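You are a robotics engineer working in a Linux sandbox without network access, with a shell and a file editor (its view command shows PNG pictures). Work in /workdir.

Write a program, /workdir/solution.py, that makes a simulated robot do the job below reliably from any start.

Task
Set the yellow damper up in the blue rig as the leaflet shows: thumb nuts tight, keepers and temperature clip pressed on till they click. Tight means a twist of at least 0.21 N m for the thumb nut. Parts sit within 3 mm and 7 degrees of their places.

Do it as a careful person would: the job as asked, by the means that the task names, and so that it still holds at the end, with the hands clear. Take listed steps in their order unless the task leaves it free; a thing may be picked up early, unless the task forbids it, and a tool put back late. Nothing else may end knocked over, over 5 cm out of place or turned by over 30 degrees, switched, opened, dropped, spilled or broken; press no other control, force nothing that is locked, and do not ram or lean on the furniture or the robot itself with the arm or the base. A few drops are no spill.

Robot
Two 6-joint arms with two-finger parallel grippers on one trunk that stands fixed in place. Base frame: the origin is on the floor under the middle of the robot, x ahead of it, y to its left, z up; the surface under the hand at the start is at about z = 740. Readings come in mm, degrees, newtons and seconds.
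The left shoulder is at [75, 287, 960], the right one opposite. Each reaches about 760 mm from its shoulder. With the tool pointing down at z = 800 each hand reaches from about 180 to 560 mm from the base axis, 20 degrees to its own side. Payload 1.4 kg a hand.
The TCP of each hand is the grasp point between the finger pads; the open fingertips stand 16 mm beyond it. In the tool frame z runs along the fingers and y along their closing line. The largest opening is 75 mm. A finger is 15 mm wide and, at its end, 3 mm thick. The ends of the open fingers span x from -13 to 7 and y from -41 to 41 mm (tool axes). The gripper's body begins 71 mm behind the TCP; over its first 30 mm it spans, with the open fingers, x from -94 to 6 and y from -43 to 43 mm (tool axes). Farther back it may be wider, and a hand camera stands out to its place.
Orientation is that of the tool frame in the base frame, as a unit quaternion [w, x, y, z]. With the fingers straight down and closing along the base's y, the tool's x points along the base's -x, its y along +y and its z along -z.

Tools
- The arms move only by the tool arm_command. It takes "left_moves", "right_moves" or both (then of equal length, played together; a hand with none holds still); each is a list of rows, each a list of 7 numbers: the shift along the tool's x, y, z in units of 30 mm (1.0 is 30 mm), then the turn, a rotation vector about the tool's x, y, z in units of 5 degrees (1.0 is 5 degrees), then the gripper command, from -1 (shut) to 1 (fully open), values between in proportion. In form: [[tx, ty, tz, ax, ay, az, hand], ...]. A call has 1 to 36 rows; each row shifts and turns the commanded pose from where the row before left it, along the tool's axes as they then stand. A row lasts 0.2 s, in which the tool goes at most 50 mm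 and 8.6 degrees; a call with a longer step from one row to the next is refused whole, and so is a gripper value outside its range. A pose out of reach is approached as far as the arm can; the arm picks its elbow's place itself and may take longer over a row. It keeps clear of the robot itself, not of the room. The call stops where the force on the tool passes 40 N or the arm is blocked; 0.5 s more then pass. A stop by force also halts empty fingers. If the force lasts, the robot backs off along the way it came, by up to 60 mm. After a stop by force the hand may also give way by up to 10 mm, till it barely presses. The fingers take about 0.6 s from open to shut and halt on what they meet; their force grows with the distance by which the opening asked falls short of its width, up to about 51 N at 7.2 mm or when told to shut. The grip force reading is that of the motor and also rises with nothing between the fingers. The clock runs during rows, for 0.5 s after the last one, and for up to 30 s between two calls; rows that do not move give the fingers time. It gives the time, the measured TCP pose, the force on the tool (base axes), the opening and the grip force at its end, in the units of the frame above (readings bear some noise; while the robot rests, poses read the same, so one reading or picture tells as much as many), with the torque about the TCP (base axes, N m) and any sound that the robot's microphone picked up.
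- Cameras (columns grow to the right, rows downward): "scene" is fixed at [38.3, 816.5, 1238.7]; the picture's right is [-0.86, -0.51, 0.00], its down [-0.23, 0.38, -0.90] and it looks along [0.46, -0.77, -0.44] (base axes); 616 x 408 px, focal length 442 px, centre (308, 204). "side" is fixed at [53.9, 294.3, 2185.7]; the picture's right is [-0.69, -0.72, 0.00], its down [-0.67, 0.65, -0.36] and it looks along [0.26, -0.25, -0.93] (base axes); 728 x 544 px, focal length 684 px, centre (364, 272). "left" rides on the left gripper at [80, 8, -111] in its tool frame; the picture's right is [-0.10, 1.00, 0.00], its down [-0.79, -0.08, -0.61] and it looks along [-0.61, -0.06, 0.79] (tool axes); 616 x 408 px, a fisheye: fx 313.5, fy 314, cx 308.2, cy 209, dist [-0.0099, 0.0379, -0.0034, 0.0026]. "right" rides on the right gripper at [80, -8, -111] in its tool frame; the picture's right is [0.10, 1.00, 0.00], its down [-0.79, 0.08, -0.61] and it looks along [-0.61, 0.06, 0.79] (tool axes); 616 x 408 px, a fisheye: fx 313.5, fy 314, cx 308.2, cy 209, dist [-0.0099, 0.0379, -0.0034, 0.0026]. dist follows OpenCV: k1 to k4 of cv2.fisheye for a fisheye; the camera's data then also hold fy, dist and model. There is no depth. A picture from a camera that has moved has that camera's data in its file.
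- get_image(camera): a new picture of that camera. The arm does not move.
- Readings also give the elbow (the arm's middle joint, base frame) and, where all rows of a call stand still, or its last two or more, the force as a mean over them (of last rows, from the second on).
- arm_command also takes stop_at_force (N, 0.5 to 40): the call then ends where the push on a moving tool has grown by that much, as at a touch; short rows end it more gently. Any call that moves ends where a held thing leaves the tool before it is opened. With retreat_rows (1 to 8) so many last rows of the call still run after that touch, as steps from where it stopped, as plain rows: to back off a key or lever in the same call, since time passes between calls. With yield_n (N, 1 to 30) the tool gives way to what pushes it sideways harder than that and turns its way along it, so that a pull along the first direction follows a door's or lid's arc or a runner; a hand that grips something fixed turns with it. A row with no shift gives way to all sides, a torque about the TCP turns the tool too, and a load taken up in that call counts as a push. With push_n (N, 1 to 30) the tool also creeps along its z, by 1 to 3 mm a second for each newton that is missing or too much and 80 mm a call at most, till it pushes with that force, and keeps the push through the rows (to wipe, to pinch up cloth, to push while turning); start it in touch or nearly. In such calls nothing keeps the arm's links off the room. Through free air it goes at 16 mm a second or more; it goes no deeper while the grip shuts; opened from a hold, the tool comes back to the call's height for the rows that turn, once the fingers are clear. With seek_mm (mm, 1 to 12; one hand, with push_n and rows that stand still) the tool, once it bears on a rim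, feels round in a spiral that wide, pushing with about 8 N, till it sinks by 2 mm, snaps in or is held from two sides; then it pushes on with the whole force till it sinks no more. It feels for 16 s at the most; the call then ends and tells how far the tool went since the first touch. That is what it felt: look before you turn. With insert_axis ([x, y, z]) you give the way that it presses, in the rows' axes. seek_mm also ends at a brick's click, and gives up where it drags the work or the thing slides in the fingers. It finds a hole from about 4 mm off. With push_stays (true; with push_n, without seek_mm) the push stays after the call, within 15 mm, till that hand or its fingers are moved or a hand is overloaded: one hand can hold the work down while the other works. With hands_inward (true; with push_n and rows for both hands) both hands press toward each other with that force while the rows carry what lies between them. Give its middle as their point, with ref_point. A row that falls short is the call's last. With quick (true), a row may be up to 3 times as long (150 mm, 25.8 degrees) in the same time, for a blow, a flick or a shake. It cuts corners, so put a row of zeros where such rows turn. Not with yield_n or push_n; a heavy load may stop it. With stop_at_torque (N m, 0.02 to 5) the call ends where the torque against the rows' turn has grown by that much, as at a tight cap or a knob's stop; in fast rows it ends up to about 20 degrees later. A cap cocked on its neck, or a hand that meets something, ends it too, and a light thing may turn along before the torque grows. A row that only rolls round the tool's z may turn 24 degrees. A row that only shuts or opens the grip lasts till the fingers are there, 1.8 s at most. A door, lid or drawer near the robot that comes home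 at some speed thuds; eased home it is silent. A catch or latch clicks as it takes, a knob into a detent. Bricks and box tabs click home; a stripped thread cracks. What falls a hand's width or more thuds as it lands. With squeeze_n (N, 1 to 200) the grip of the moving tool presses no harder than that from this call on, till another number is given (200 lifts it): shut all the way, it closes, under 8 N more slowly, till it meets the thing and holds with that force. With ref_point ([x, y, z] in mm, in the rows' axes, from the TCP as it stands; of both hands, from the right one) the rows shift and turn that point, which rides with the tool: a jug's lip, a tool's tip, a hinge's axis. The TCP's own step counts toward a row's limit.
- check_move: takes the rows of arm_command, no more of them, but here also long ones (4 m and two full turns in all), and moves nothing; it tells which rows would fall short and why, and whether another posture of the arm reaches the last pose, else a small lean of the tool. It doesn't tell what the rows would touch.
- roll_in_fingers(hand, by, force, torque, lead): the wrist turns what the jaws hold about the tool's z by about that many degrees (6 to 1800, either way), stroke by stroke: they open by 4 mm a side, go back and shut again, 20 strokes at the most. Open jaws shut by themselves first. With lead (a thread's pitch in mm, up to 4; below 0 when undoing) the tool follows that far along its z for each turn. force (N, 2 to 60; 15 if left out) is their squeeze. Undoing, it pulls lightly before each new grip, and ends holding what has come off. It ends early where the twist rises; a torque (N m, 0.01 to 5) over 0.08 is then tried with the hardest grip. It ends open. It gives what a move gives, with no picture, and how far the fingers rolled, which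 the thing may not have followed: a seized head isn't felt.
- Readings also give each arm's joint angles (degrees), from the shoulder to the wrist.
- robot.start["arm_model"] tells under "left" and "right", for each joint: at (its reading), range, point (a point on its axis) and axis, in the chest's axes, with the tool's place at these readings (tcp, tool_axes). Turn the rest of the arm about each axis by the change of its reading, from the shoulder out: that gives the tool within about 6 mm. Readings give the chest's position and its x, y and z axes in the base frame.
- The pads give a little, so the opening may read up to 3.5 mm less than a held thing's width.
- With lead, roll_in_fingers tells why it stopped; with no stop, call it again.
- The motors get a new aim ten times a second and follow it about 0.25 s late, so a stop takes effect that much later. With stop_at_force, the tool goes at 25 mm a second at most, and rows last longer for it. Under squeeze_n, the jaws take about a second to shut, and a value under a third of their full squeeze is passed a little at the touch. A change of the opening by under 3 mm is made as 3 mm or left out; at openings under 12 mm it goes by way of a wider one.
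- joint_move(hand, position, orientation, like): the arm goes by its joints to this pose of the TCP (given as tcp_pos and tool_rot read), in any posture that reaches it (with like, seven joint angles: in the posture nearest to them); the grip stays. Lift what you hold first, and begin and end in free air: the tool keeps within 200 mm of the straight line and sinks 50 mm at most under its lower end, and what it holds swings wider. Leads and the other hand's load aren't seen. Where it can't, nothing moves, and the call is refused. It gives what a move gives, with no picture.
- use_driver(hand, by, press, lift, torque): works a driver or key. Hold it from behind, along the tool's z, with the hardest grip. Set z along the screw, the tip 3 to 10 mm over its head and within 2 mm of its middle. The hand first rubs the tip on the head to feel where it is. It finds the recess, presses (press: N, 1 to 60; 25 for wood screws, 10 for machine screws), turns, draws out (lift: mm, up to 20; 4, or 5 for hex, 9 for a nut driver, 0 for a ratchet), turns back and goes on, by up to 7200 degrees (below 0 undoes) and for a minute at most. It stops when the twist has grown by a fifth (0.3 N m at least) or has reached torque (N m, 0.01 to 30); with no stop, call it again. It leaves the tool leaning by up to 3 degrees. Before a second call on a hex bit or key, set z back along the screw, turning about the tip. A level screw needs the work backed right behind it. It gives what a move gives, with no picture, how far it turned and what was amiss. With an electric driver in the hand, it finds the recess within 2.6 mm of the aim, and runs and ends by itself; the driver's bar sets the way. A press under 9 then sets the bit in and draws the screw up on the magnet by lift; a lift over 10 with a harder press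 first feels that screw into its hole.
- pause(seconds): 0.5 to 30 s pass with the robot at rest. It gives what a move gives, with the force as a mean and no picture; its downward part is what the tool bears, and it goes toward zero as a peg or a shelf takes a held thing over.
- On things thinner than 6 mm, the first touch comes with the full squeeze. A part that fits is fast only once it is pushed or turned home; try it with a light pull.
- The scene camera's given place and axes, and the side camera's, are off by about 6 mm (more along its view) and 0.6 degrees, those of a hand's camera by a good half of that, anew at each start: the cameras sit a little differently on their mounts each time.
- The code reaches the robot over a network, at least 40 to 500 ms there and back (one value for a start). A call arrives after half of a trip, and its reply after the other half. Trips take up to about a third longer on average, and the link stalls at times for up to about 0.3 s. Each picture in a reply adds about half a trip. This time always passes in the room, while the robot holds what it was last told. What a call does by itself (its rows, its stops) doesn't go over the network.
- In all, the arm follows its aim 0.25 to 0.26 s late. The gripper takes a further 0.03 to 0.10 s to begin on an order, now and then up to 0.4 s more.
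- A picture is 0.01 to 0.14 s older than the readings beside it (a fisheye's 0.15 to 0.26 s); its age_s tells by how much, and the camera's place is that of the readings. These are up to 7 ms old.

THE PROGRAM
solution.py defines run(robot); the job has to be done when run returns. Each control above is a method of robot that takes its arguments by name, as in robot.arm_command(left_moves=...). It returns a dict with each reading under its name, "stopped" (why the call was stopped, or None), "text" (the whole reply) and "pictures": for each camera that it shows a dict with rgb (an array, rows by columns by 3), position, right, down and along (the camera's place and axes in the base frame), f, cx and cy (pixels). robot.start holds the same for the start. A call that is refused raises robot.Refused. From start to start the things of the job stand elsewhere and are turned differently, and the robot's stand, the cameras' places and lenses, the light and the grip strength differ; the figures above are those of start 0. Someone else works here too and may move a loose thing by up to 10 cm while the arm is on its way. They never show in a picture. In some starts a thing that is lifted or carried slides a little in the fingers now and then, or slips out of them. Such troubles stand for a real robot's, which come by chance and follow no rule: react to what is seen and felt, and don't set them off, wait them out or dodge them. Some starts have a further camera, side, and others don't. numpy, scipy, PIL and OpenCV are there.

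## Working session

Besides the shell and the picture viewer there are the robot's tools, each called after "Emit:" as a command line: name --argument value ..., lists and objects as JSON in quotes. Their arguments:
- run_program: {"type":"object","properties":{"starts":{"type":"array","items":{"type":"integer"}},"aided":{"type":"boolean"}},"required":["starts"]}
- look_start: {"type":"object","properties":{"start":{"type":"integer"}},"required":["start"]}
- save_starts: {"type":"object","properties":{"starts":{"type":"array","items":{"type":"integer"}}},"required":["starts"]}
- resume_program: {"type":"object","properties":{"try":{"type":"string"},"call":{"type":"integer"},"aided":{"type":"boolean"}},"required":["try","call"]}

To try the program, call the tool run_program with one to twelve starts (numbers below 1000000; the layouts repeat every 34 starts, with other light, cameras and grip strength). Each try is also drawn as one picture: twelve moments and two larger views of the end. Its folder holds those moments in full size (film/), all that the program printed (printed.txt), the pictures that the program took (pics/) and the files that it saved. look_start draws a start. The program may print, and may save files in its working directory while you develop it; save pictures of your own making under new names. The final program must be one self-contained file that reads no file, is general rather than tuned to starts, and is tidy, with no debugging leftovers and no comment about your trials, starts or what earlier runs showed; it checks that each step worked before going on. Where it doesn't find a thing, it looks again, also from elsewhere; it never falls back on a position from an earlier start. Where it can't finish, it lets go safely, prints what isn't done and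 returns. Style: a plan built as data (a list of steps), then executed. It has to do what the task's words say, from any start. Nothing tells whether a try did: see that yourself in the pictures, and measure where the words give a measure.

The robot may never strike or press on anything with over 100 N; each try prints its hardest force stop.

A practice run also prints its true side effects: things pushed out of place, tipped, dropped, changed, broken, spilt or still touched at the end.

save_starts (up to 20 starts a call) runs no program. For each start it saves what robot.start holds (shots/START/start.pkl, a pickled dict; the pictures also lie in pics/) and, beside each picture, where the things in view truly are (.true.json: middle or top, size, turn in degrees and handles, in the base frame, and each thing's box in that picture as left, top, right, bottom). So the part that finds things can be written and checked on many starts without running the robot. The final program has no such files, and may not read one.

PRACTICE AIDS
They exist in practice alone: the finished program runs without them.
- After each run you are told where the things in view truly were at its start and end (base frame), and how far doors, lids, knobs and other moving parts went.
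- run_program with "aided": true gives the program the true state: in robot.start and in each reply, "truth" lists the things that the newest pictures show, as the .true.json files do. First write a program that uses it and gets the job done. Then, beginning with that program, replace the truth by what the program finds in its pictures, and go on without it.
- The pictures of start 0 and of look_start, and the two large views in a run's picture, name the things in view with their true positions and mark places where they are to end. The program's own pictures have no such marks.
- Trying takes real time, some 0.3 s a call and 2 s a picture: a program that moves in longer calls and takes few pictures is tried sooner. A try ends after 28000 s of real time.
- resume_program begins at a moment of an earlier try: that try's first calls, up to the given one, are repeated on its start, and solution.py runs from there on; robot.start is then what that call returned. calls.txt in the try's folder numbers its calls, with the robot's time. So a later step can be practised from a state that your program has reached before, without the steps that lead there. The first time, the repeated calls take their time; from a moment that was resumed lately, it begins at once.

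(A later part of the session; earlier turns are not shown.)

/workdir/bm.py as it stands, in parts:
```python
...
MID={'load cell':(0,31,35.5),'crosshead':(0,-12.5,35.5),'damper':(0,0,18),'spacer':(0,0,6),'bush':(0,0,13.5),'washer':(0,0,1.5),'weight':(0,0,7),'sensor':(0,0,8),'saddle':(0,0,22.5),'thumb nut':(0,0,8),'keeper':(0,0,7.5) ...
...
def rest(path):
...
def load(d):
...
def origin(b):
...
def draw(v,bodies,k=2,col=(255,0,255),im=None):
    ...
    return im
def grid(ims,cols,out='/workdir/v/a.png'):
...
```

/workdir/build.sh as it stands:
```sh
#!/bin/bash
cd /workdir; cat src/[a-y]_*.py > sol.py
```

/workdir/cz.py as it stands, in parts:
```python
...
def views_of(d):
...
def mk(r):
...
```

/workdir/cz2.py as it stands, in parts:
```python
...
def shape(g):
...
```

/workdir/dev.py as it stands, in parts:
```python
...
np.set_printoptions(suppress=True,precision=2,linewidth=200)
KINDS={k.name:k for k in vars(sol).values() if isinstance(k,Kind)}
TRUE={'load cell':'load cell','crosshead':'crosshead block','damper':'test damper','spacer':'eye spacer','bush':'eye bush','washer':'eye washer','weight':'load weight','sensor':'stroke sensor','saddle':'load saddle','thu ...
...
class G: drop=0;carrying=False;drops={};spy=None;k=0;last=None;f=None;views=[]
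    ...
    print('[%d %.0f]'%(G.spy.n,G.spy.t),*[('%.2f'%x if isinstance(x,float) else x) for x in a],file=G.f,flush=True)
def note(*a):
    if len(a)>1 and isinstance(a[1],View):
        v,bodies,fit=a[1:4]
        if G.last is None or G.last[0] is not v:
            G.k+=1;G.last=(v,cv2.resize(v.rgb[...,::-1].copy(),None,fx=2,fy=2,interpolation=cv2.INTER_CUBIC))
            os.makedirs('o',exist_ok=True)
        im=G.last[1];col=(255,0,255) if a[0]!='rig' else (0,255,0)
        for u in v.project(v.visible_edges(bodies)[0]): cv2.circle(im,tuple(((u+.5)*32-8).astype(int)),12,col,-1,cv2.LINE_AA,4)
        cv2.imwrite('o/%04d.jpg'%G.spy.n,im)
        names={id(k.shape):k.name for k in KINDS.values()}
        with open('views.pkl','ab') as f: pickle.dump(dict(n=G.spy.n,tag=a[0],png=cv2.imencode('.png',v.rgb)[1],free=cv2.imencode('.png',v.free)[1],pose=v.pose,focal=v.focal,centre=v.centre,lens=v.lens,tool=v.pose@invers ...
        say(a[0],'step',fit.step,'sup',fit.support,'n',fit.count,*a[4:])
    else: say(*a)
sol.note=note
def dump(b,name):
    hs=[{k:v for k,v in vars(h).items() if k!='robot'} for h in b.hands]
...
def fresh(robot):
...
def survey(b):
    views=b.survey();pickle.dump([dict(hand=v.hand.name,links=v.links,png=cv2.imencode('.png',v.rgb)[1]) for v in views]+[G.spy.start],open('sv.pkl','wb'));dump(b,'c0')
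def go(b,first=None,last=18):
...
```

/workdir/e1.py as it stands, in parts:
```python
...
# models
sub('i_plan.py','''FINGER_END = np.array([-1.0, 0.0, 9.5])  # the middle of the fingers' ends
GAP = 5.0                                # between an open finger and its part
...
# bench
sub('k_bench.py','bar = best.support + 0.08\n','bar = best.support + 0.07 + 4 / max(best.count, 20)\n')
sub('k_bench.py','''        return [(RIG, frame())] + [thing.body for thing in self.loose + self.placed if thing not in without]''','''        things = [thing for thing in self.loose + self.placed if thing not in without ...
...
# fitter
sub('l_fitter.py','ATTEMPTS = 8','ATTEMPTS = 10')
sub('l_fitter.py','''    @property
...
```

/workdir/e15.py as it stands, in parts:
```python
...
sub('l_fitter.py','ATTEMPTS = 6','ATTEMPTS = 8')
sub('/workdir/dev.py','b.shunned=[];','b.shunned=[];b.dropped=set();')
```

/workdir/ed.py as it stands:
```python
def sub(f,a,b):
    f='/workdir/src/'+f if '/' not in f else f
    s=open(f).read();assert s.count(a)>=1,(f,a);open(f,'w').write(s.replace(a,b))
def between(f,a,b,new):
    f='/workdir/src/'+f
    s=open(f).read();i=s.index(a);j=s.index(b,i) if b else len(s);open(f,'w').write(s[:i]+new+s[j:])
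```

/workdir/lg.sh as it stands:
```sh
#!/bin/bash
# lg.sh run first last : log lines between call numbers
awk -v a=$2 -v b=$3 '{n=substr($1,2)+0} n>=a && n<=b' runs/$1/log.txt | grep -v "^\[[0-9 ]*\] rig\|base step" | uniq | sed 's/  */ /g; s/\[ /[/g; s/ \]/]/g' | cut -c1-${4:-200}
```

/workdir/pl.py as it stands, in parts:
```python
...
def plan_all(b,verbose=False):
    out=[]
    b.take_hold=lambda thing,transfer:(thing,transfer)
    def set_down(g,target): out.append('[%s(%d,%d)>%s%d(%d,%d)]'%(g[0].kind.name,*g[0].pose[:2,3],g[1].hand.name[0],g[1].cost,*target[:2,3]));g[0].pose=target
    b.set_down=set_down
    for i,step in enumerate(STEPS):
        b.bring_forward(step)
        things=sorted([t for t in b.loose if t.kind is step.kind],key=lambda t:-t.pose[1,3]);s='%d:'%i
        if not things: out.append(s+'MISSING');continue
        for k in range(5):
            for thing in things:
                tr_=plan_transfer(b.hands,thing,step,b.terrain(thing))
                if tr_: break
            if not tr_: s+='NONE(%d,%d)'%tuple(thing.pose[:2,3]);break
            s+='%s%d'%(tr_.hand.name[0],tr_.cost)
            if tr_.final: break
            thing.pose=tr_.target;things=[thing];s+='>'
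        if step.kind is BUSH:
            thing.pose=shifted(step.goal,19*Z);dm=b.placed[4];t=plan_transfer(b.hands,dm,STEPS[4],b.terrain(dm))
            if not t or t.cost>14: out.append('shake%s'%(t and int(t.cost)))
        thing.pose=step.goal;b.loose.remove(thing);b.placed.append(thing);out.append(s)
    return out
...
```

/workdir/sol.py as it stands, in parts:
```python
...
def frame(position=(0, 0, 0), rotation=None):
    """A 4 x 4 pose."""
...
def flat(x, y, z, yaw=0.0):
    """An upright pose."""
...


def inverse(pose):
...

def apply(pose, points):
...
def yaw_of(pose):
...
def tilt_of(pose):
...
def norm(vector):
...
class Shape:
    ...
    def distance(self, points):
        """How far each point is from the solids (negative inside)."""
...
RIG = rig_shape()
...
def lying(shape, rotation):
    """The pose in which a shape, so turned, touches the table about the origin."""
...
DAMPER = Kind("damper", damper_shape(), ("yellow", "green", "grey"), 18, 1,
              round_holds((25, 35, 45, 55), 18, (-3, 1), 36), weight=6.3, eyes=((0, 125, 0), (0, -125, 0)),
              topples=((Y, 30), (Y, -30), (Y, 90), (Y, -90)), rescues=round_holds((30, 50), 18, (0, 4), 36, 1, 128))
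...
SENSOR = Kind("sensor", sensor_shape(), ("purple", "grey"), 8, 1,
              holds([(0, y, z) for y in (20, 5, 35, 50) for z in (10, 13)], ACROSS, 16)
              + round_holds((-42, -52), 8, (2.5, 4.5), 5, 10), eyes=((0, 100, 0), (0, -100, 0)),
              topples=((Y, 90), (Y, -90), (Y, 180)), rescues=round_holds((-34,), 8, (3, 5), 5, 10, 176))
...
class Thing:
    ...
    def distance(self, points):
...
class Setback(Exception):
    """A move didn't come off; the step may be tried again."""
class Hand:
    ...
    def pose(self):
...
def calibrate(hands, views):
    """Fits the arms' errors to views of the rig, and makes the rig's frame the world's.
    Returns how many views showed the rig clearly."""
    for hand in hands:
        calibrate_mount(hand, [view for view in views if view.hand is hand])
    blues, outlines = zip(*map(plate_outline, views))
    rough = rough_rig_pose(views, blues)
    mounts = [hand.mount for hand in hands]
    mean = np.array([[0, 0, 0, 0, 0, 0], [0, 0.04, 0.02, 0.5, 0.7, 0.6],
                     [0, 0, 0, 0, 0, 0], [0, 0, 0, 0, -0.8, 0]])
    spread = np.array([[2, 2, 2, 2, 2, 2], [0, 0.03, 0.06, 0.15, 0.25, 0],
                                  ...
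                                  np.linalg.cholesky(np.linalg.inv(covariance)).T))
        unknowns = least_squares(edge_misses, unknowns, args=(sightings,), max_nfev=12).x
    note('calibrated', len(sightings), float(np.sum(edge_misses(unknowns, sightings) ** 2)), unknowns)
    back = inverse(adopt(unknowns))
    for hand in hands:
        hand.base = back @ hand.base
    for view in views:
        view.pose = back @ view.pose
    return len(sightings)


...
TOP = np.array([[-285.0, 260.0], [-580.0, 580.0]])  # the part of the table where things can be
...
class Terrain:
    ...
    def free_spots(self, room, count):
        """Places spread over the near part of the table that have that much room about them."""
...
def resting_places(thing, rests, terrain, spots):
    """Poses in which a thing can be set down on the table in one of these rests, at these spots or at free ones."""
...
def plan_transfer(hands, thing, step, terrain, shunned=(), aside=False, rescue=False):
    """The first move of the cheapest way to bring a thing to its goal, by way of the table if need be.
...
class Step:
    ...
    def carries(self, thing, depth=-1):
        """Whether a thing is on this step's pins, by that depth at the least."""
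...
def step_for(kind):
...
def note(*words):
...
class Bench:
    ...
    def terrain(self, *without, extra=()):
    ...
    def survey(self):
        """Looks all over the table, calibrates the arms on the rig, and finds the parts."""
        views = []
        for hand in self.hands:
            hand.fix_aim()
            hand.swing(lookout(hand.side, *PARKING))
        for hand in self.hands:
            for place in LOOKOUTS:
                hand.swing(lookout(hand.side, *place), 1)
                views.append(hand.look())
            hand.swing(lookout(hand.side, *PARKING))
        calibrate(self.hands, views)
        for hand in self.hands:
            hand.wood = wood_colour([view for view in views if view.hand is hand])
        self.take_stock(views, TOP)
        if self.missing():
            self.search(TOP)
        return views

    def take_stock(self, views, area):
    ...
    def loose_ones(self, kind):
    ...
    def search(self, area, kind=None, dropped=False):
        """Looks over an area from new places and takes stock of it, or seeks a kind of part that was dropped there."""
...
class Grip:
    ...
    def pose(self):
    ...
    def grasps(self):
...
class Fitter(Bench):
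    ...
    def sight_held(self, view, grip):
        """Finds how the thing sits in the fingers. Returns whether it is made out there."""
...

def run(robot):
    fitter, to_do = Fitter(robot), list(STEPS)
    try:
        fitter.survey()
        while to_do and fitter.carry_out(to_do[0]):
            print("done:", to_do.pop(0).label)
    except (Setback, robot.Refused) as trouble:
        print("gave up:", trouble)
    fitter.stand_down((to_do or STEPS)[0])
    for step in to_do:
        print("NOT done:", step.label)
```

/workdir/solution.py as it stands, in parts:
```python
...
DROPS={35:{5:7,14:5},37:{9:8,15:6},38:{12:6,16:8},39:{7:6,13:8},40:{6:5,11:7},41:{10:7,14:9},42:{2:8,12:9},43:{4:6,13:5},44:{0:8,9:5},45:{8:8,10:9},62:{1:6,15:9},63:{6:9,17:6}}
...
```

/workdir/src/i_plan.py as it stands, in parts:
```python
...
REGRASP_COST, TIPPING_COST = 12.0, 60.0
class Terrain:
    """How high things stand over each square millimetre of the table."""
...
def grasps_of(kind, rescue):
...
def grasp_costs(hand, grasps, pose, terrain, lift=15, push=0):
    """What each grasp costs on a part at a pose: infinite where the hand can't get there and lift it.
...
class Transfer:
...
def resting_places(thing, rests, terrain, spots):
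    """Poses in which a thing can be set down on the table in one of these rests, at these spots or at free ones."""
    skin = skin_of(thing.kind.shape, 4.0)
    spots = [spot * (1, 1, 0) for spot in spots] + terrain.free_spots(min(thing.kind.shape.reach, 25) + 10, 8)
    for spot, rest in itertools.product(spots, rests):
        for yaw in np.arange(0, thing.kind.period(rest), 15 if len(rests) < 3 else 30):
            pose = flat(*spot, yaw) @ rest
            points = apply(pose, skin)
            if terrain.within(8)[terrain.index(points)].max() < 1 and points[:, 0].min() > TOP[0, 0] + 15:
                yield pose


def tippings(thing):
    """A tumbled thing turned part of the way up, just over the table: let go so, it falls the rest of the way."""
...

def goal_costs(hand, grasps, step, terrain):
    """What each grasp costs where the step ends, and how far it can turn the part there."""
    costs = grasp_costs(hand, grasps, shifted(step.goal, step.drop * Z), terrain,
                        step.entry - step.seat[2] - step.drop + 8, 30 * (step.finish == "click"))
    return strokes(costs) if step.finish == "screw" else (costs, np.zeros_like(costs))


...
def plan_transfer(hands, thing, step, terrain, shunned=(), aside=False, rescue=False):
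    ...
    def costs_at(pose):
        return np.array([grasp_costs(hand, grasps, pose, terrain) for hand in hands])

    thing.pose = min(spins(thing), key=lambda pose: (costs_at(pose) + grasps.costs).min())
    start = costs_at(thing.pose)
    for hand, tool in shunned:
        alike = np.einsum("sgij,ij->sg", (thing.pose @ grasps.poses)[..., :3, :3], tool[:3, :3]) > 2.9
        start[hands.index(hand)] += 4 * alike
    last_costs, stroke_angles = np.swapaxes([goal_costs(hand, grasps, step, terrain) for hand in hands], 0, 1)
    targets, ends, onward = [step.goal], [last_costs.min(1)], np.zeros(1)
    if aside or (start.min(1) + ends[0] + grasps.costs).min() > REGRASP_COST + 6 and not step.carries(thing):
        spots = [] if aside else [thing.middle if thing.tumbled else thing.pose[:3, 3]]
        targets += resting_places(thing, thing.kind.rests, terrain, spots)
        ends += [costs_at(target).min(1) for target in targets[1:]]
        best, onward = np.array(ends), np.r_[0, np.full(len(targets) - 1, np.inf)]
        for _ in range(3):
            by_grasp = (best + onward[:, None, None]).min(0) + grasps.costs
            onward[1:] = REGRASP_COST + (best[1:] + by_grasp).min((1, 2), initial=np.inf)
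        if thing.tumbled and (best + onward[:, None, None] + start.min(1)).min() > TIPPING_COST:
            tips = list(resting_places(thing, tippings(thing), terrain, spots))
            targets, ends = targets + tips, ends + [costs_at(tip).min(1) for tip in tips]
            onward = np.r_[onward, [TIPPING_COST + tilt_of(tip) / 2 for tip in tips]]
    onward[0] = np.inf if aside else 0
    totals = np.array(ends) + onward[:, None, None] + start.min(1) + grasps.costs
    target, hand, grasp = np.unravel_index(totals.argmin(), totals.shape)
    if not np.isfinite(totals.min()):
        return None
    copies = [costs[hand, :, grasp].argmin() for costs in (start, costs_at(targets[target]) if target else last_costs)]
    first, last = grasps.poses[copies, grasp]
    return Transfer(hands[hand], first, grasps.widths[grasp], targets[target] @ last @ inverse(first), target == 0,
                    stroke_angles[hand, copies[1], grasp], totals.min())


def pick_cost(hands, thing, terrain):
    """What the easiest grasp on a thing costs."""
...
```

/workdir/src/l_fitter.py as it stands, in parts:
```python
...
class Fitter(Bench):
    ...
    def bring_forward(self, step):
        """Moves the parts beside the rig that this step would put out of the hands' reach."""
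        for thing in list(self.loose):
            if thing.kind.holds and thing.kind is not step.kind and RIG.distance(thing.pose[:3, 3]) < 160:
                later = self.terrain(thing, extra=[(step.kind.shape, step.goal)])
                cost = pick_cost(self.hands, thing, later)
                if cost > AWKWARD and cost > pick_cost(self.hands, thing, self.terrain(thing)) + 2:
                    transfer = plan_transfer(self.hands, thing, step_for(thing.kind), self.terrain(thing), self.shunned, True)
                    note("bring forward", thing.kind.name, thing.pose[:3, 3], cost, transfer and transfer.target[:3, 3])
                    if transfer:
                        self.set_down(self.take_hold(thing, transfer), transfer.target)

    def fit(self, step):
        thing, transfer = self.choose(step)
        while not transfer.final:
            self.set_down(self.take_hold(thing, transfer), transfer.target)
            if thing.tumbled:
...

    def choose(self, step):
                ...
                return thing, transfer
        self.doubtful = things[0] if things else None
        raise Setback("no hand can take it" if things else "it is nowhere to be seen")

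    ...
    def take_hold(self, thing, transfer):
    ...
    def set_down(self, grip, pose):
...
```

```bash
cd /workdir; cat > t_flip.py <<'E'
from bm import *
def flip(kind,pose,step):
    t=Thing(kind,pose);s=''
    t0=time.process_time()
    for k in range(5):
        x=plan_transfer(b.hands,t,step,b.terrain(t)) or plan_transfer(b.hands,t,step,b.terrain(t),rescue=True)
        if not x: s+=' NONE';break
        tool=t.pose@x.grasp;end=x.target@x.grasp
        a=lambda T:'p%d r%d'%tuple(np.degrees(np.arcsin([-T[2,0],T[2,1]])))
        s+=' | %s c%d %s at %s -> tilt %d (%d,%d) %s'%(x.hand.name[0],x.cost,a(tool),apply(x.grasp,FINGER_END).round().astype(int),tilt_of(x.target),*x.target[:2,3],a(end))
        if x.final: break
        t.pose=x.target
        if t.tumbled:
            up=x.target[2,:3];R_=list(kind.rests)+[r for r in kind.tumbles if tilt_of(r)<tilt_of(pose)-20]
            r=min(R_,key=lambda r:abs(tilt_of(r)-tilt_of(x.target))+(0 if kind.symmetry>1 else 40*norm(r[2,:3]-up)))
            if kind is SADDLE: r=UPRIGHT
            t.pose=flat(*x.target[:2,3],0,yaw_of(x.target@inverse(r)))@r;pose=t.pose;s+=' falls %d'%tilt_of(r)
    print(kind.name,s,'%.0fs'%(time.process_time()-t0),flush=True)
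if sys.argv[1]=='real':
    for d,c,kind in (('39',7,WASHER),('45',8,WASHER),('62',15,SADDLE),('43',4,DAMPER)):
        b=rest('runs/045_start%s/c%d.pkl'%(d,c));b.loose.remove(max(b.loose_ones(kind),key=lambda t:t.pose[1,3]))
        flip(kind,pickle.load(open('v/fallen_%s.pkl'%d,'rb')),STEPS[c])
else:
  for st in map(int,sys.argv[2:]):
    k=STEPS[st].kind;b=rest('runs/043_start%s/c%d.pkl'%(sys.argv[1],st));b.loose.remove(max(b.loose_ones(k),key=lambda t:t.pose[1,3]))
    T=b.terrain();sp=T.free_spots(min(k.shape.reach,40)+10,6)
    for i,r in enumerate(k.tumbles or k.rests):
        for j in (0,3):
            P=[p for p in resting_places(Thing(k,r),[r],T,[sp[j%len(sp)]])];p=P[(i*5+j*3)%min(len(P),20)]
            print(k.topples and (k.topples[i][0].argmax(),k.topples[i][1]),p[:2,3].round(),end=' ');flip(k,p,STEPS[st])
E
(python t_flip.py 50 0 1 2 4 6 7 > v/f1.txt 2>&1) & (python t_flip.py real; python t_flip.py 50 9 11 12 14 15 16) > v/f2.txt 2>&1; wait; cat v/f1.txt v/f2.txt | sed 's/np.int64//'
```

```text
((1), 90) [-206.  -36.] load cell  | r c48 p33 r14 at [ 0  0 46] -> tilt 0 (-200,-100) p-54 r0 | l c6 p-10 r0 at [ 0 32 14] -> tilt 0 (0,147) p-10 r0 5s
((1), 90) [-250. -353.] load cell  | r c46 p-24 r-14 at [ 0  0 46] -> tilt 0 (-140,-220) p65 r0 | r c10 p45 r0 at [ 0  0 36] -> tilt 0 (0,147) p45 r0 4s
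((1), -90) [-209.  -11.] load cell  | l c37 p33 r14 at [ 0  0 46] -> tilt 0 (-220,400) p-54 r0 | l c5 p-5 r0 at [ 0 42 14] -> tilt 0 (0,147) p-5 r0 4s
((1), -90) [-243. -381.] load cell  | r c107 p4 r30 at [ 0  0 36] -> tilt 36 (-115,-284) p58 r17 falls 0 | r c19 p-5 r0 at [ 0 32 14] -> tilt 0 (-140,-220) p-5 r0 | l c4 p14 r0 at [ 0 32 14] -> tilt 0 (0,147) p14 r0 13s
((0), -146) [-173.   -7.] load cell  | l c102 p40 r0 at [ 0 32 14] -> tilt 68 (-140,196) p-37 r0 falls 90 | l c80 p-19 r-14 at [ 0  0 36] -> tilt 11 (-163,-314) p58 r-3 falls 0 | l c7 p40 r0 at [ 0  0 36] -> tilt 0 (0,147) p40 r0 18s
((0), -146) [-176.   -6.] load cell  | l c101 p46 r0 at [ 0 32 14] -> tilt 68 (-133,242) p-32 r0 falls 90 | r c38 p33 r14 at [ 0  0 46] -> tilt 0 (-200,-100) p-54 r0 | l c6 p-10 r0 at [ 0 32 14] -> tilt 0 (0,147) p-10 r0 13s
((1), 90) [-198.  -23.] crosshead  | l c12 p-28 r-14 at [ 0  0 36] -> tilt 0 (0,-103) p59 r0 1s
((1), 90) [-202. -362.] crosshead  NONE 40s
((1), -90) [-197.  -13.] crosshead  | r c25 p47 r14 at [ 0  0 36] -> tilt 0 (-140,-220) p-40 r0 | r c3 p10 r0 at [  0 -12  14] -> tilt 0 (0,-103) p10 r0 7s
((1), -90) [-209. -375.] crosshead  | r c26 p-33 r14 at [ 0  0 36] -> tilt 0 (40,-300) p55 r0 | r c3 p14 r0 at [  0 -12  14] -> tilt 0 (0,-103) p14 r0 7s
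((0), 90) [-173.   -7.] crosshead  | r c32 p33 r29 at [ 0  0 46] -> tilt 0 (-140,-220) p-50 r0 | r c3 p10 r0 at [  0 -12  14] -> tilt 0 (0,-103) p10 r0 7s
((0), 90) [-180.   -5.] crosshead  | r c25 p52 r15 at [ 0  0 36] -> tilt 0 (-140,-220) p-35 r0 | r c3 p10 r0 at [  0 -12  14] -> tilt 0 (0,-103) p10 r0 7s
((0), -90) [-170.  -10.] crosshead  | l c85 p5 r0 at [  0 -12  14] -> tilt 36 (-139,-220) p58 r0 falls 0 | r c4 p5 r0 at [  0 -12  14] -> tilt 0 (0,-103) p5 r0 18s
((0), -90) [-210. -350.] crosshead  NONE 38s
((0), 126) [-180.  -14.] crosshead  | r c91 p50 r0 at [  0 -12  14] -> tilt 48 (-130,-235) p-27 r0 falls 90 | r c19 p-33 r29 at [ 0  0 36] -> tilt 0 (0,-103) p50 r0 20s
((0), 126) [-224. -364.] crosshead  | r c91 p-30 r0 at [  0 -12  14] -> tilt 48 (22,-304) p47 r0 falls 90 | r c80 p-9 r0 at [  0 -12  14] -> tilt 24 (9,-316) p56 r0 falls 0 | r c4 p10 r0 at [ 0  0 36] -> tilt 0 (0,-103) p10 r0 34s
((0), 90) [-180.  -14.] spacer  | l c14 p-25 r0 at [ 0  0 11] -> tilt 0 (0,147) p65 r0 0s
((0), 90) [-204.  255.] spacer  | l c15 p-25 r0 at [ 0  0 11] -> tilt 0 (0,147) p65 r0 0s
((1), 30) [-229.  -18.] damper  | l c6 p18 r-22 at [-1 50 22] -> tilt 0 (0,21) p19 r8 14s
((1), 30) [-211.  -62.] damper  | l c26 p-9 r-2 at [ 0 50 18] -> tilt 0 (0,22) p-8 r-32 6s
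((1), -30) [-207.  -15.] damper  | l c60 p-24 r5 at [ 2 30 22] -> tilt 0 (-220,80) p-22 r-23 | l c7 p24 r0 at [ 0 45 15] -> tilt 0 (0,22) p24 r0 8s
((1), -30) [-211.  142.] damper  | l c33 p49 r-2 at [ 0 30 18] -> tilt 0 (0,21) p40 r-32 5s
((1), 90) [-198.  -67.] damper  NONE 19s
((1), 90) [-202.  258.] damper  NONE 18s
((1), -90) [-238.   98.] damper  | r c88 p13 r26 at [ 4 30 20] -> tilt 36 (-141,-230) p13 r-28 falls 29 | l c9 p38 r13 at [ 0 35 19] -> tilt 0 (0,22) p38 r-16 12s
((1), -90) [-198.  -13.] damper  NONE 21s
((0), 180) [-220.    0.] bush  | l c118 p-30 r0 at [0 0 6] -> tilt 102 (-140,-122) p45 r-14 falls 78 | r c8 p48 r0 at [ 0  0 24] -> tilt 0 (0,-103) p-29 r0 16s
((0), 180) [-220. -160.] bush  | r c118 p-30 r0 at [0 0 6] -> tilt 102 (-140,-157) p45 r14 falls 78 | r c7 p-22 r0 at [ 0  0 24] -> tilt 0 (0,-103) p55 r0 16s
((0), 78) [-237.    4.] bush  | r c7 p-27 r0 at [ 0  0 24] -> tilt 0 (0,-103) p50 r0 0s
((0), 78) [-211. -175.] bush  | l c86 p7 r-14 at [ 0  0 28] -> tilt 23 (-216,166) p-46 r0 falls 0 | r c5 p35 r0 at [ 0  0 26] -> tilt 0 (0,-103) p35 r0 20s
() [-220.    0.] washer  | l c9 p-14 r0 at [-2  3 10] -> tilt 0 (0,147) p-14 r0 2s
() [-160. -140.] washer  | l c5 p19 r0 at [ 1 -3 11] -> tilt 0 (0,147) p19 r0 2s
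washer  | l c6 p19 r0 at [ 1 -3 11] -> tilt 0 (0,147) p19 r0 2s
washer  | l c7 p25 r0 at [ 2 -1 12] -> tilt 0 (0,-103) p24 r0 2s
saddle  NONE 20s
damper  NONE 17s
((0), 180) [-220.    0.] thumb nut  | r c118 p-24 r0 at [0 0 4] -> tilt 102 (-161,211) p50 r14 falls 90 | l c10 p-25 r0 at [ 0  0 12] -> tilt 0 (0,147) p65 r0 18s
((0), 180) [-160. -140.] thumb nut  | r c118 p-24 r0 at [0 0 4] -> tilt 102 (-161,211) p50 r14 falls 90 | l c10 p-25 r0 at [ 0  0 12] -> tilt 0 (0,147) p65 r0 19s
((0), 90) [-228.    2.] thumb nut  | l c10 p-25 r0 at [ 0  0 12] -> tilt 0 (0,147) p65 r0 0s
((0), 90) [-156. -147.] thumb nut  | r c16 p-25 r0 at [ 0  0 12] -> tilt 0 (0,147) p65 r0 0s
((1), 90) [-208.  -15.] sensor  | l c100 p9 r-18 at [ -5 -34  10] -> tilt 36 (-155,195) p8 r35 falls 0 | l c8 p0 r0 at [ 0  5 10] -> tilt 0 (-66,-8) p0 r0 18s
((1), 90) [-201. -143.] sensor  NONE 15s
((1), -90) [-199.   17.] sensor  | r c100 p9 r18 at [  5 -34  10] -> tilt 36 (-215,-255) p8 r-35 falls 0 | r c14 p35 r0 at [ 0  5 13] -> tilt 0 (-66,-8) p35 r0 8s
((1), -90) [-205.   -9.] sensor  | l c129 p-4 r18 at [  5 -34  10] -> tilt 36 (-215,104) p-4 r-36 falls 0 | r c12 p35 r0 at [ 0  5 13] -> tilt 0 (-66,-8) p35 r0 7s
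((1), 180) [-208.  -13.] sensor  NONE 11s
((1), 180) [-224.  -15.] sensor  NONE 10s
((0), 180) [-220.    0.] keeper  | r c118 p-24 r0 at [4 0 2] -> tilt 102 (-140,-8) p53 r0 falls 90 | l c74 p39 r0 at [ 0  4 12] -> tilt 12 (-140,78) p-37 r0 falls 0 | l c4 p5 r0 at [ 0  0 12] -> tilt 0 (-66,92) p5 r0 78s
((0), 180) [-220.   80.] keeper  | l c118 p-30 r0 at [3 3 2] -> tilt 102 (-142,-72) p45 r-14 falls 90 | r c77 p45 r0 at [ 0  4 12] -> tilt 12 (-218,-158) p-33 r-3 falls 0 | l c10 p0 r0 at [ 0  0 14] -> tilt 0 (-66,92) p0 r0 78s
((0), 90) [-228.    2.] keeper  | l c53 p-30 r0 at [ 0  4 12] -> tilt 0 (-66,92) p59 r0 2s
((0), 90) [-216.   73.] keeper  NONE 100s
((1), 90) [-226.    0.] temperature clip  | l c32 p-35 r0 at [-20   0  22] -> tilt 0 (-160,-60) p55 r0 | l c6 p5 r0 at [ 0  0 44] -> tilt 0 (0,87) p5 r0 6s
((1), 90) [-182. -178.] temperature clip  | r c88 p4 r0 at [-20   0  22] -> tilt 36 (-156,-194) p-48 r0 falls 0 | l c10 p19 r0 at [ 0  0 38] -> tilt 0 (0,87) p19 r0 12s
((0), 180) [-200.    0.] temperature clip  | l c119 p54 r0 at [20  0 22] -> tilt 102 (-142,197) p-23 r0 falls 90 | l c44 p4 r0 at [ 0  2 24] -> tilt 90 (-160,-85) p4 r0 | l c28 p50 r0 at [ 0  4 44] -> tilt 0 (-160,180) p-40 r0 | l c5 p10 r0 at [ 0  0 44] -> tilt 0 (0,87) p10 r0 17s
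((0), 180) [-220.    0.] temperature clip  | r c51 p54 r0 at [ 0  2 24] -> tilt 90 (-166,-155) p-35 r0 | r c27 p-35 r0 at [ 0  4 44] -> tilt 0 (-160,60) p55 r0 | l c5 p14 r0 at [ 0  0 44] -> tilt 0 (0,87) p14 r0 10s
((0), 90) [-200.    9.] saddle  | r c28 p50 r0 at [ 0  0 25] -> tilt 0 (-160,-180) p-40 r0 | l c4 p20 r0 at [ 0  0 25] -> tilt 0 (0,27) p19 r0 7s
((0), 90) [-206. -166.] saddle  | l c76 p35 r0 at [ 0  0 30] -> tilt 12 (-218,121) p-43 r0 falls 0 | r c7 p34 r0 at [ 0  0 25] -> tilt 0 (0,27) p34 r0 20s
((1), 141) [-201.   -5.] saddle  | l c99 p56 r0 at [ 0  0 10] -> tilt 63 (-154,185) p-21 r0 falls 0 | l c4 p10 r0 at [ 0  0 11] -> tilt 0 (0,27) p10 r0 13s
((1), 141) [-195. -157.] saddle  | r c110 p10 r0 at [-20   0   5] -> tilt 75 (-195,-167) p-55 r0 falls 0 | l c4 p5 r0 at [ 0  0 10] -> tilt 0 (0,27) p5 r0 13s
((0), 90) [-220.    7.] weight  | l c11 p-24 r-14 at [0 0 6] -> tilt 0 (0,27) p65 r0 0s
((0), 90) [-225. -125.] weight  | r c9 p-24 r14 at [0 0 6] -> tilt 0 (0,27) p65 r0 0s
```

```bash
cd /workdir; cat > e2.py <<'E'
from ed import *
between('i_plan.py','    targets, ends, onward = [step.goal]','    target, hand, grasp = np.unravel','''    targets, ends, onward = [step.goal], last_costs.min(1)[None], np.zeros(1)
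    spots = [] if aside else [thing.middle if thing.tumbled else thing.pose[:3, 3]]
    detours = [(thing.kind.rests, REGRASP_COST + 6)]  # where else to set it down, if the plan so far costs more
    detours += [(tippings(thing), TIPPING_COST), ([lying(thing.kind.shape, thing.pose[:3, :3])], 1e3)] * thing.tumbled
    for rests, bearable in detours * (not step.carries(thing)):
        if aside or (ends + onward[:, None, None] + start.min(1) + grasps.costs).min() > bearable:
            places = list(resting_places(thing, rests, terrain, spots))
            targets, ends = targets + places, np.array([*ends, *(costs_at(place).min(1) for place in places)])
            onward = np.r_[onward, [TIPPING_COST + tilt_of(place) / 2 if bearable == TIPPING_COST else np.inf for place in places]]
            steady = np.isinf(onward)
            for _ in range(3):
                by_grasp = (ends + onward[:, None, None]).min(0) + grasps.costs
                onward[steady] = REGRASP_COST + (ends[steady] + by_grasp).min((1, 2), initial=np.inf)
    onward[0] = np.inf if aside else 0
    totals = ends + onward[:, None, None] + start.min(1) + grasps.costs
''')
sub('i_plan.py','''terrain.free_spots(min(thing.kind.shape.reach, 25) + 10, 8)''','''terrain.free_spots(min(thing.kind.shape.reach, 25) + 10, 9 - len(rests) * thing.tumbled)''')
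E
python e2.py; sed -n '/^def plan_transfer/,/^def pick_cost/p' src/i_plan.py; ./build.sh; python t_flip.py real; cat > t_d.py <<'E'
from bm import *
b=rest('runs/045_start43/c4.pkl');b.loose.remove(b.loose_ones(DAMPER)[0]);p=pickle.load(open('v/fallen_43.pkl','rb'));t=Thing(DAMPER,p)
print(p.round(2),[(x.kind.name,x.pose[:3,3].round(),round(yaw_of(x.pose))) for x in b.loose if norm(x.pose[:2,3]-p[:2,3])<150])
g=grasps_of(DAMPER,True);T=b.terrain();print(g.poses.shape)
for h in b.hands:
    c=grasp_costs(h,g,p,T);print(np.isfinite(c).sum(),c.min(),np.isfinite(grasp_costs(h,g,p,Terrain([]))).sum(),np.isfinite(grasp_costs(h,g,p,Terrain([(RIG,frame())]))).sum())
E
python t_d.py
```

```text
def plan_transfer(hands, thing, step, terrain, shunned=(), aside=False, rescue=False):
    """The first move of the cheapest way to bring a thing to its goal, by way of the table if need be.
    shunned: (hand, tool pose) of grasps that have failed. aside: it has to go to a free place first.
    rescue: it may be held in any way at all."""
    grasps = grasps_of(thing.kind, rescue or thing.tumbled)

    def costs_at(pose):
        return np.array([grasp_costs(hand, grasps, pose, terrain) for hand in hands])

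    thing.pose = min(spins(thing), key=lambda pose: (costs_at(pose) + grasps.costs).min())
    start = costs_at(thing.pose)
    for hand, tool in shunned:
        alike = np.einsum("sgij,ij->sg", (thing.pose @ grasps.poses)[..., :3, :3], tool[:3, :3]) > 2.9
        start[hands.index(hand)] += 4 * alike
    last_costs, stroke_angles = np.swapaxes([goal_costs(hand, grasps, step, terrain) for hand in hands], 0, 1)
    targets, ends, onward = [step.goal], last_costs.min(1)[None], np.zeros(1)
    spots = [] if aside else [thing.middle if thing.tumbled else thing.pose[:3, 3]]
    detours = [(thing.kind.rests, REGRASP_COST + 6)]  # where else to set it down, if the plan so far costs more
    detours += [(tippings(thing), TIPPING_COST), ([lying(thing.kind.shape, thing.pose[:3, :3])], 1e3)] * thing.tumbled
    for rests, bearable in detours * (not step.carries(thing)):
        if aside or (ends + onward[:, None, None] + start.min(1) + grasps.costs).min() > bearable:
            places = list(resting_places(thing, rests, terrain, spots))
            targets, ends = targets + places, np.array([*ends, *(costs_at(place).min(1) for place in places)])
            onward = np.r_[onward, [TIPPING_COST + tilt_of(place) / 2 if bearable == TIPPING_COST else np.inf for place in places]]
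            steady = np.isinf(onward)
            for _ in range(3):
                by_grasp = (ends + onward[:, None, None]).min(0) + grasps.costs
                onward[steady] = REGRASP_COST + (ends[steady] + by_grasp).min((1, 2), initial=np.inf)
    onward[0] = np.inf if aside else 0
    totals = ends + onward[:, None, None] + start.min(1) + grasps.costs
    target, hand, grasp = np.unravel_index(totals.argmin(), totals.shape)
    if not np.isfinite(totals.min()):
        return None
    copies = [costs[hand, :, grasp].argmin() for costs in (start, costs_at(targets[target]) if target else last_costs)]
    first, last = grasps.poses[copies, grasp]
    return Transfer(hands[hand], first, grasps.widths[grasp], targets[target] @ last @ inverse(first), target == 0,
                    stroke_angles[hand, copies[1], grasp], totals.min())


def pick_cost(hands, thing, terrain):
washer  | l c6 p19 r0 at [ 1 -3 11] -> tilt 0 (0,147) p19 r0 2s
washer  | l c7 p25 r0 at [ 2 -1 12] -> tilt 0 (0,-103) p24 r0 2s
saddle  | l c192 p62 r0 at [-20   0   5] -> tilt 142 (-162,75) p-12 r0 falls 0 | l c4 p19 r0 at [ 0  0 25] -> tilt 0 (0,27) p19 r0 12s
damper  NONE 19s
[[  0.87  -0.03  -0.5  -99.29]
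 [  0.02   1.    -0.01 -56.1 ]
 [  0.5    0.     0.87   2.41]
 [  0.     0.     0.     1.  ]] [('sensor', array([-136.,  -47.,    0.]), 12)]
(1, 13110, 4, 4)
0 inf 563 183
0 inf 468 173
```

```bash
cd /workdir; cat > e3.py <<'E'
from ed import *
between('i_plan.py','    detours = [(thing.kind.rests','            steady = np','''    for rests, bearable, afterwards in () if step.carries(thing) else detours(thing):
        if aside or (ends + onward[:, None, None] + start.min(1) + grasps.costs).min() > bearable:
            places = list(resting_places(thing, rests, terrain, spots))
            targets, ends = targets + places, np.array([*ends, *(costs_at(place).min(1) for place in places)])
            onward = np.r_[onward, [afterwards + tilt_of(place) / 2 for place in places]]
''')
sub('i_plan.py','def goal_costs','''def detours(thing):
    """The ways to set a thing down on its way, each as: its poses on the table, the cost of the best plan so far
    above which they are worth trying, and the cost of going on from there where that can't be planned ahead."""
    yield thing.kind.rests, REGRASP_COST + 6, np.inf
    if thing.tumbled:
        yield tippings(thing), TIPPING_COST, TIPPING_COST
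        yield [lying(thing.kind.shape, thing.pose[:3, :3])], 3 * TIPPING_COST, np.inf


def goal_costs''')
sub('i_plan.py','''def pick_cost(hands, thing, terrain):
    """What the easiest grasp on a thing costs."""
    grasps = grasps_of(thing.kind, thing.tumbled)''','''def pick_cost(hands, thing, terrain, rescue=False):
    """What the easiest grasp on a thing costs."""
    grasps = grasps_of(thing.kind, rescue or thing.tumbled)''')
between('l_fitter.py','                    transfer = plan_transfer(self.hands, thing, step_for(thing.kind)','    def fit(','''                    self.move_aside(thing)

    def make_room(self, thing):
        """Moves a part aside that keeps the hands from this one."""
        def is_free(*without):
            return np.isfinite(pick_cost(self.hands, thing, self.terrain(*without), True))

        for other in () if is_free(thing) else self.loose:
            if other.kind.holds and other.distance(thing.middle) < 150 and is_free(thing, other):
                return self.move_aside(other)

    def move_aside(self, thing):
        transfer = plan_transfer(self.hands, thing, step_for(thing.kind), self.terrain(thing), self.shunned, True)
        note("aside", thing.kind.name, thing.pose[:3, 3], transfer and transfer.target[:3, 3])
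        if transfer:
            self.set_down(self.take_hold(thing, transfer), transfer.target)

''')
sub('l_fitter.py','''        self.doubtful = things[0] if things else None
        raise Setback("no hand can take it" if things else "it is nowhere to be seen")''','''        if not things:
            raise Setback("it is nowhere to be seen")
        self.make_room(things[0])
        self.doubtful = things[0]
        raise Setback("no hand could take it")''')
E
python e3.py; ./build.sh; cat >> t_d.py <<'E'
s=b.loose_ones(SENSOR)[0];b.loose.append(t)
print(pick_cost(b.hands,t,b.terrain(t,s),True));x=plan_transfer(b.hands,s,step_for(SENSOR),b.terrain(s),(),True);print(x)
E
(python t_d.py; python t_flip.py 50 1 4 )> v/f1.txt 2>&1 & python t_flip.py 50 11 12 > v/f2.txt 2>&1; wait; cat v/f1.txt v/f2.txt | cut -c1-330
```

```text
[[  0.87  -0.03  -0.5  -99.29]
 [  0.02   1.    -0.01 -56.1 ]
 [  0.5    0.     0.87   2.41]
 [  0.     0.     0.     1.  ]] [('sensor', array([-136.,  -47.,    0.]), 12)]
(1, 13110, 4, 4)
0 inf 563 183
0 inf 468 173
2.4272158050120556
Transfer(hand=<sol.Hand object at 0x7fda614d8050>, grasp=array([[  0.01,   0.99,   0.14,  -1.93],
       [  1.  ,   0.  ,  -0.09, -40.18],
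       [ -0.09,   0.14,  -0.99,  21.74],
       [  0.  ,   0.  ,   0.  ,   1.  ]]), width=np.int64(5), target=array([[  0.87,  -0.5 ,   0.  ,  40.  ],
       [  0.5 ,   0.87,   0.  , 320.  ],
       [  0.  ,  -0.  ,   1.  ,   0.  ],
       [  0.  ,   0.  ,   0.  ,   1.  ]]), final=np.False_, stroke=np.float64(0.0), cost=np.float64(37.11928563147613))
(np.int64(1), 90) [-198.  -23.] crosshead  | l c12 p-28 r-14 at [ 0  0 36] -> tilt 0 (0,-103) p59 r0 1s
(np.int64(1), 90) [-202. -362.] crosshead  | r c27 p-10 r0 at [  0 -12  14] -> tilt 90 (-133,-202) p-10 r0 falls 0 | r c4 p15 r0 at [ 0  0 36] -> tilt 0 (0,-103) p15 r0 19s
(np.int64(1), -90) [-197.  -13.] crosshead  | r c25 p47 r14 at [ 0  0 36] -> tilt 0 (-140,-220) p-40 r0 | r c3 p10 r0 at [  0 -12  14] -> tilt 0 (0,-103) p10 r0 7s
(np.int64(1), -90) [-209. -375.] crosshead  | r c26 p-33 r14 at [ 0  0 36] -> tilt 0 (40,-300) p55 r0 | r c3 p14 r0 at [  0 -12  14] -> tilt 0 (0,-103) p14 r0 7s
(np.int64(0), 90) [-173.   -7.] crosshead  | r c32 p33 r29 at [ 0  0 46] -> tilt 0 (-140,-220) p-50 r0 | r c3 p10 r0 at [  0 -12  14] -> tilt 0 (0,-103) p10 r0 7s
(np.int64(0), 90) [-180.   -5.] crosshead  | r c25 p52 r15 at [ 0  0 36] -> tilt 0 (-140,-220) p-35 r0 | r c3 p10 r0 at [  0 -12  14] -> tilt 0 (0,-103) p10 r0 7s
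(np.int64(0), -90) [-170.  -10.] crosshead  | l c85 p5 r0 at [  0 -12  14] -> tilt 36 (-139,-220) p58 r0 falls 0 | r c4 p5 r0 at [  0 -12  14] -> tilt 0 (0,-103) p5 r0 16s
(np.int64(0), -90) [-210. -350.] crosshead  | r c32 p-5 r0 at [  0 -12  14] -> tilt 90 (-132,-207) p-5 r0 falls 0 | r c4 p10 r0 at [ 0  0 36] -> tilt 0 (0,-103) p10 r0 18s
(np.int64(0), 126) [-180.  -14.] crosshead  | r c91 p50 r0 at [  0 -12  14] -> tilt 48 (-130,-235) p-27 r0 falls 90 | r c19 p-33 r29 at [ 0  0 36] -> tilt 0 (0,-103) p50 r0 19s
(np.int64(0), 126) [-224. -364.] crosshead  | r c92 p-25 r0 at [  0 -12  14] -> tilt 48 (-175,-37) p52 r0 falls 90 | l c28 p50 r0 at [ 0  0 36] -> tilt 0 (-174,-39) p-40 r0 | r c3 p10 r0 at [  0 -12  14] -> tilt 0 (0,-103) p10 r0 18s
(np.int64(1), 30) [-229.  -18.] damper  | l c6 p18 r-22 at [-1 50 22] -> tilt 0 (0,21) p19 r8 13s
(np.int64(1), 30) [-211.  -62.] damper  | l c26 p-9 r-2 at [ 0 50 18] -> tilt 0 (0,22) p-8 r-32 5s
(np.int64(1), -30) [-207.  -15.] damper  | l c60 p-24 r5 at [ 2 30 22] -> tilt 0 (-220,80) p-22 r-23 | l c7 p24 r0 at [ 0 45 15] -> tilt 0 (0,22) p24 r0 7s
(np.int64(1), -30) [-211.  142.] damper  | l c33 p49 r-2 at [ 0 30 18] -> tilt 0 (0,21) p40 r-32 5s
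(np.int64(1), 90) [-198.  -67.] damper  | r c108 p9 r18 at [ 0 30 18] -> tilt 90 (-127,-117) p9 r18 falls 29 | r c10 p4 r5 at [ 0 35 19] -> tilt 0 (0,22) p4 r-23 11s
(np.int64(1), 90) [-202.  258.] damper  | l c108 p19 r-14 at [ 0 30 18] -> tilt 90 (-127,-117) p19 r-14 falls 29 | r c10 p4 r5 at [ 0 35 19] -> tilt 0 (0,22) p4 r-23 10s
(np.int64(1), -90) [-238.   98.] damper  | l c90 p0 r-26 at [ 4 50 20] -> tilt 36 (-209,141) p0 r27 falls 29 | l c22 p49 r5 at [ 0 25 19] -> tilt 0 (0,22) p44 r-23 14s
(np.int64(1), -90) [-198.  -13.] damper  | r c108 p14 r18 at [ 0 30 18] -> tilt 90 (-147,-242) p14 r18 falls 29 | l c6 p18 r22 at [ 1 50 22] -> tilt 0 (0,21) p19 r-8 12s
(np.int64(1), 90) [-208.  -15.] sensor  | l c101 p0 r-18 at [ -5 -34  10] -> tilt 36 (-215,135) p0 r35 falls 0 | l c17 p0 r8 at [  0 -42  10] -> tilt 0 (-66,-8) p0 r8 17s
(np.int64(1), 90) [-201. -143.] sensor  | r c153 p9 r14 at [ -5 -34   7] -> tilt 90 (-148,-167) p9 r14 falls 0 | r c22 p10 r0 at [ 0 20 10] -> tilt 0 (-160,60) p10 r0 | l c8 p5 r0 at [ 0  5 10] -> tilt 0 (-66,-8) p5 r0 12s
(np.int64(1), -90) [-199.   17.] sensor  | l c100 p4 r18 at [  5 -34  10] -> tilt 36 (-190,-18) p4 r-35 falls 0 | r c6 p35 r0 at [ 0  5 13] -> tilt 0 (-66,-8) p35 r0 7s
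(np.int64(1), -90) [-205.   -9.] sensor  | l c129 p-4 r18 at [  5 -34  10] -> tilt 36 (-215,104) p-4 r-36 falls 0 | r c12 p35 r0 at [ 0  5 13] -> tilt 0 (-66,-8) p35 r0 6s
(np.int64(1), 180) [-208.  -13.] sensor  NONE 18s
(np.int64(1), 180) [-224.  -15.] sensor  NONE 17s
(np.int64(0), 180) [-220.    0.] keeper  | r c118 p-24 r0 at [4 0 2] -> tilt 102 (-140,-8) p53 r0 falls 90 | l c74 p39 r0 at [ 0  4 12] -> tilt 12 (-140,78) p-37 r0 falls 0 | l c4 p5 r0 at [ 0  0 12] -> tilt 0 (-66,92) p5 r0 62s
(np.int64(0), 180) [-220.   80.] keeper  | l c118 p-30 r0 at [3 3 2] -> tilt 102 (-142,-72) p45 r-14 falls 90 | r c77 p45 r0 at [ 0  4 12] -> tilt 12 (-141,-78) p-33 r3 falls 0 | l c4 p14 r0 at [ 0  0 14] -> tilt 0 (-66,92) p14 r0 61s
(np.int64(0), 90) [-228.    2.] keeper  | l c53 p-30 r0 at [ 0  4 12] -> tilt 0 (-66,92) p59 r0 2s
(np.int64(0), 90) [-216.   73.] keeper  | l c45 p-5 r0 at [0 4 2] -> tilt 90 (-135,87) p-5 r0 falls 0 | l c4 p14 r0 at [ 0  0 14] -> tilt 0 (-66,92) p14 r0 51s
```

```bash
cd /workdir; cat > t_s.py <<'E'
from bm import *
from cz import views_of,mk
R_=[r for r in views_of('045_start40') if r['tag'] in('held','pick look') and r['n']<170]
b=rest('runs/045_start40/c0.pkl');o=np.r_[origin(b),740]
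os.system("./lg.sh 045_start40 80 104|cut -c1-160")
def pr(*a): print(a[0],a[3].step,a[3].support,a[3].count)
sol.note=pr
ims=[]
for r in R_[1:3]:
    v=mk(r);h=next(h for h in b.hands if h.name==r['hand'])
    class H: pose=r['tool'];opening=0;width=9
    t=Thing(LOAD_CELL,r['bodies'][0][1]);g=Grip(H,t,inverse(r['tool'])@t.pose,9);print('give',g.give)
    t0=time.process_time();print(b.sight_held(v,g),time.process_time()-t0,apply(g.pose,MID['load cell'])+o,tilt_of(g.pose),[(t['centre'],t['tilt']) for t in r['truth'] if t['name']=='load cell'],g.give)
    ims.append(draw(v,[(LOAD_CELL.shape,g.pose)],1))
grid(ims,2)
E
python t_s.py
```

```text
[84 145] calibrated 23 54.62 [-0.01 -0.01 -0.01 -0.03 0.03 -0.03 -0.53 -0. -0.19 -0. 0.26 -0.44 -0.06 0.5 -0. -0.89 0.31 -0.99 -0.63 -0.44 -0.21 -0.03 0.28 0.93
[84 145] washer 0.27 638 [-0.34 -0.4 0. -0. -0. 0.]
[84 145] washer 0.28 636 [-0.04 -0.3 -0. 0. 0. -0.]
[84 145] missing []
[84 145] checkpoint c0
[84 145] == load cell on its pad left 26.22 9.60 False 0.00 pitch 45.00 at [0. 0. 36.] [93.01 398.63 0.]
[88 182] pick look step [-1.37 0.37 -0.17 -0. -0. 0.04] sup 0.51 n 412
[96 196] shut 8.80 9.60 [1.16 0.31 0.65 0.05 -0.05 -0.24]
[101 204] held step [-0.57 -0.12 0.53 0.54 1.18 0.05] sup 0.12 n 304
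[103 209] SETBACK something is in the hand's way
give 38.82053688595782
held [ 5.54 -2.13 -0.38  7.   14.93  0.1 ] 0.5457696548939697 350
True 0.59939286 [387.4 396.3 782.7] 0.48793768951864713 [([387.0, 397.0, 784.0], 0)] 9.583087012463253
give 38.817092790453344
held [-2.76  2.83  1.63  9.79 10.31  0.32] 0.4260717585947514 354
True 0.593893504 [372.27 -41.12 786.83] 25.549292125253167 [([369.0, -42.0, 787.0], 25)] 10.296594846776799
```

View /workdir/v/a.png

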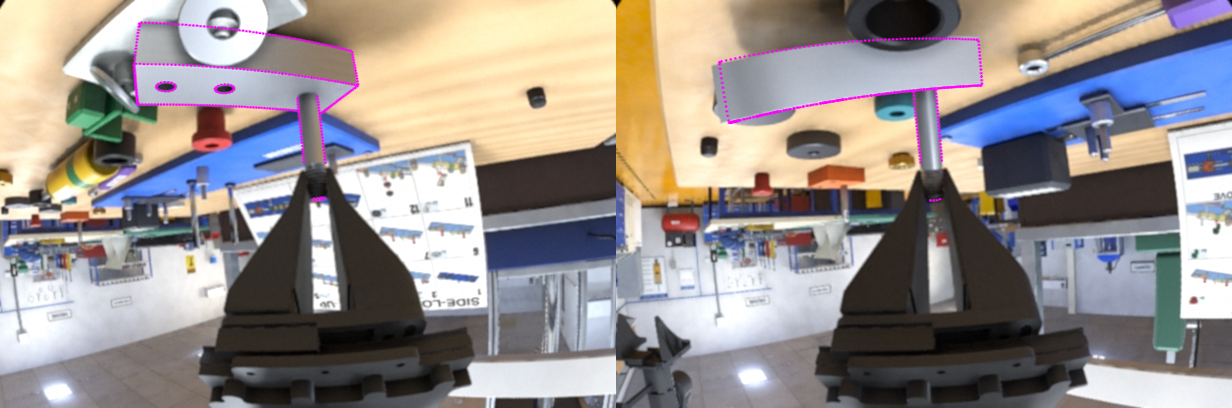

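```bash
cd /workdir; cat > mk.py <<'E'
"""python mk.py release | log | drops  -> solution.py"""
import ast,sys,os,re
os.system('./build.sh');s=open('sol.py').read()
def release(s):
    lines=s.split('\n');kill=set()
    for n in ast.walk(ast.parse(s)):
        if isinstance(n,ast.FunctionDef) and n.name=='note': kill|=set(range(n.lineno-1,n.end_lineno+2))
        if isinstance(n,ast.Expr) and isinstance(n.value,ast.Call) and getattr(n.value.func,'id','')=='note': kill|=set(range(n.lineno-1,n.end_lineno))
        if isinstance(n,ast.For) and all(isinstance(c,ast.Expr) and getattr(getattr(c.value,'func',0),'id','')=='note' for c in n.body): kill.add(n.lineno-1)
    s='\n'.join(l for i,l in enumerate(lines) if i not in kill).rstrip()+'\n';ast.parse(s);assert 'note(' not in s;return s
if sys.argv[1]=='release': out=release(s)
else:
    d=open('dev.py').read().split('\n',3)[3].replace('vars(sol)','dict(globals())').replace('sol.note=note\n','')
    drops=open('drops.py').read() if sys.argv[1]=='drops' else 'DROPS={}\n'
    out=s+'\n\n'+d+drops+'''
def run(robot):
    G.drops=DROPS.get(int((re.findall(r'start(\\d+)',os.getcwd()) or [0])[-1]),{})
    b=fresh(robot);survey(b);go(b)
'''
open(sys.argv[2] if len(sys.argv)>2 else 'solution.py','w').write(out)
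E
python - <<'E'
from ed import *
sub('k_bench.py','''            self.search(TOP)
        return views
''','''            self.search(TOP)
        note("surveyed", views)
''')
sub('/workdir/dev.py','''def note(*a):
''','''def note(*a):
    if a[0]=='surveyed': G.views=a[1];return
    if a[0]=='candidate' and G.spy.n<95: return
''')
sub('/workdir/dev.py','views=b.survey();','b.survey();views=G.views;')
sub('g_calibrate.py','''makes the rig's frame the world's.
    Returns how many views showed the rig clearly."""''','''makes the rig's frame the world's."""''')
sub('g_calibrate.py','''    return len(sightings)
''','')
E
python mk.py release v/rel.py; python mk.py log; python -c "import solution"; python -m pyflakes v/rel.py 2>&1 | head; wc v/rel.py; cp -r src src_bak6
```

```text
python3.13: No module named pyflakes
  2214  13777 112856 v/rel.py
```

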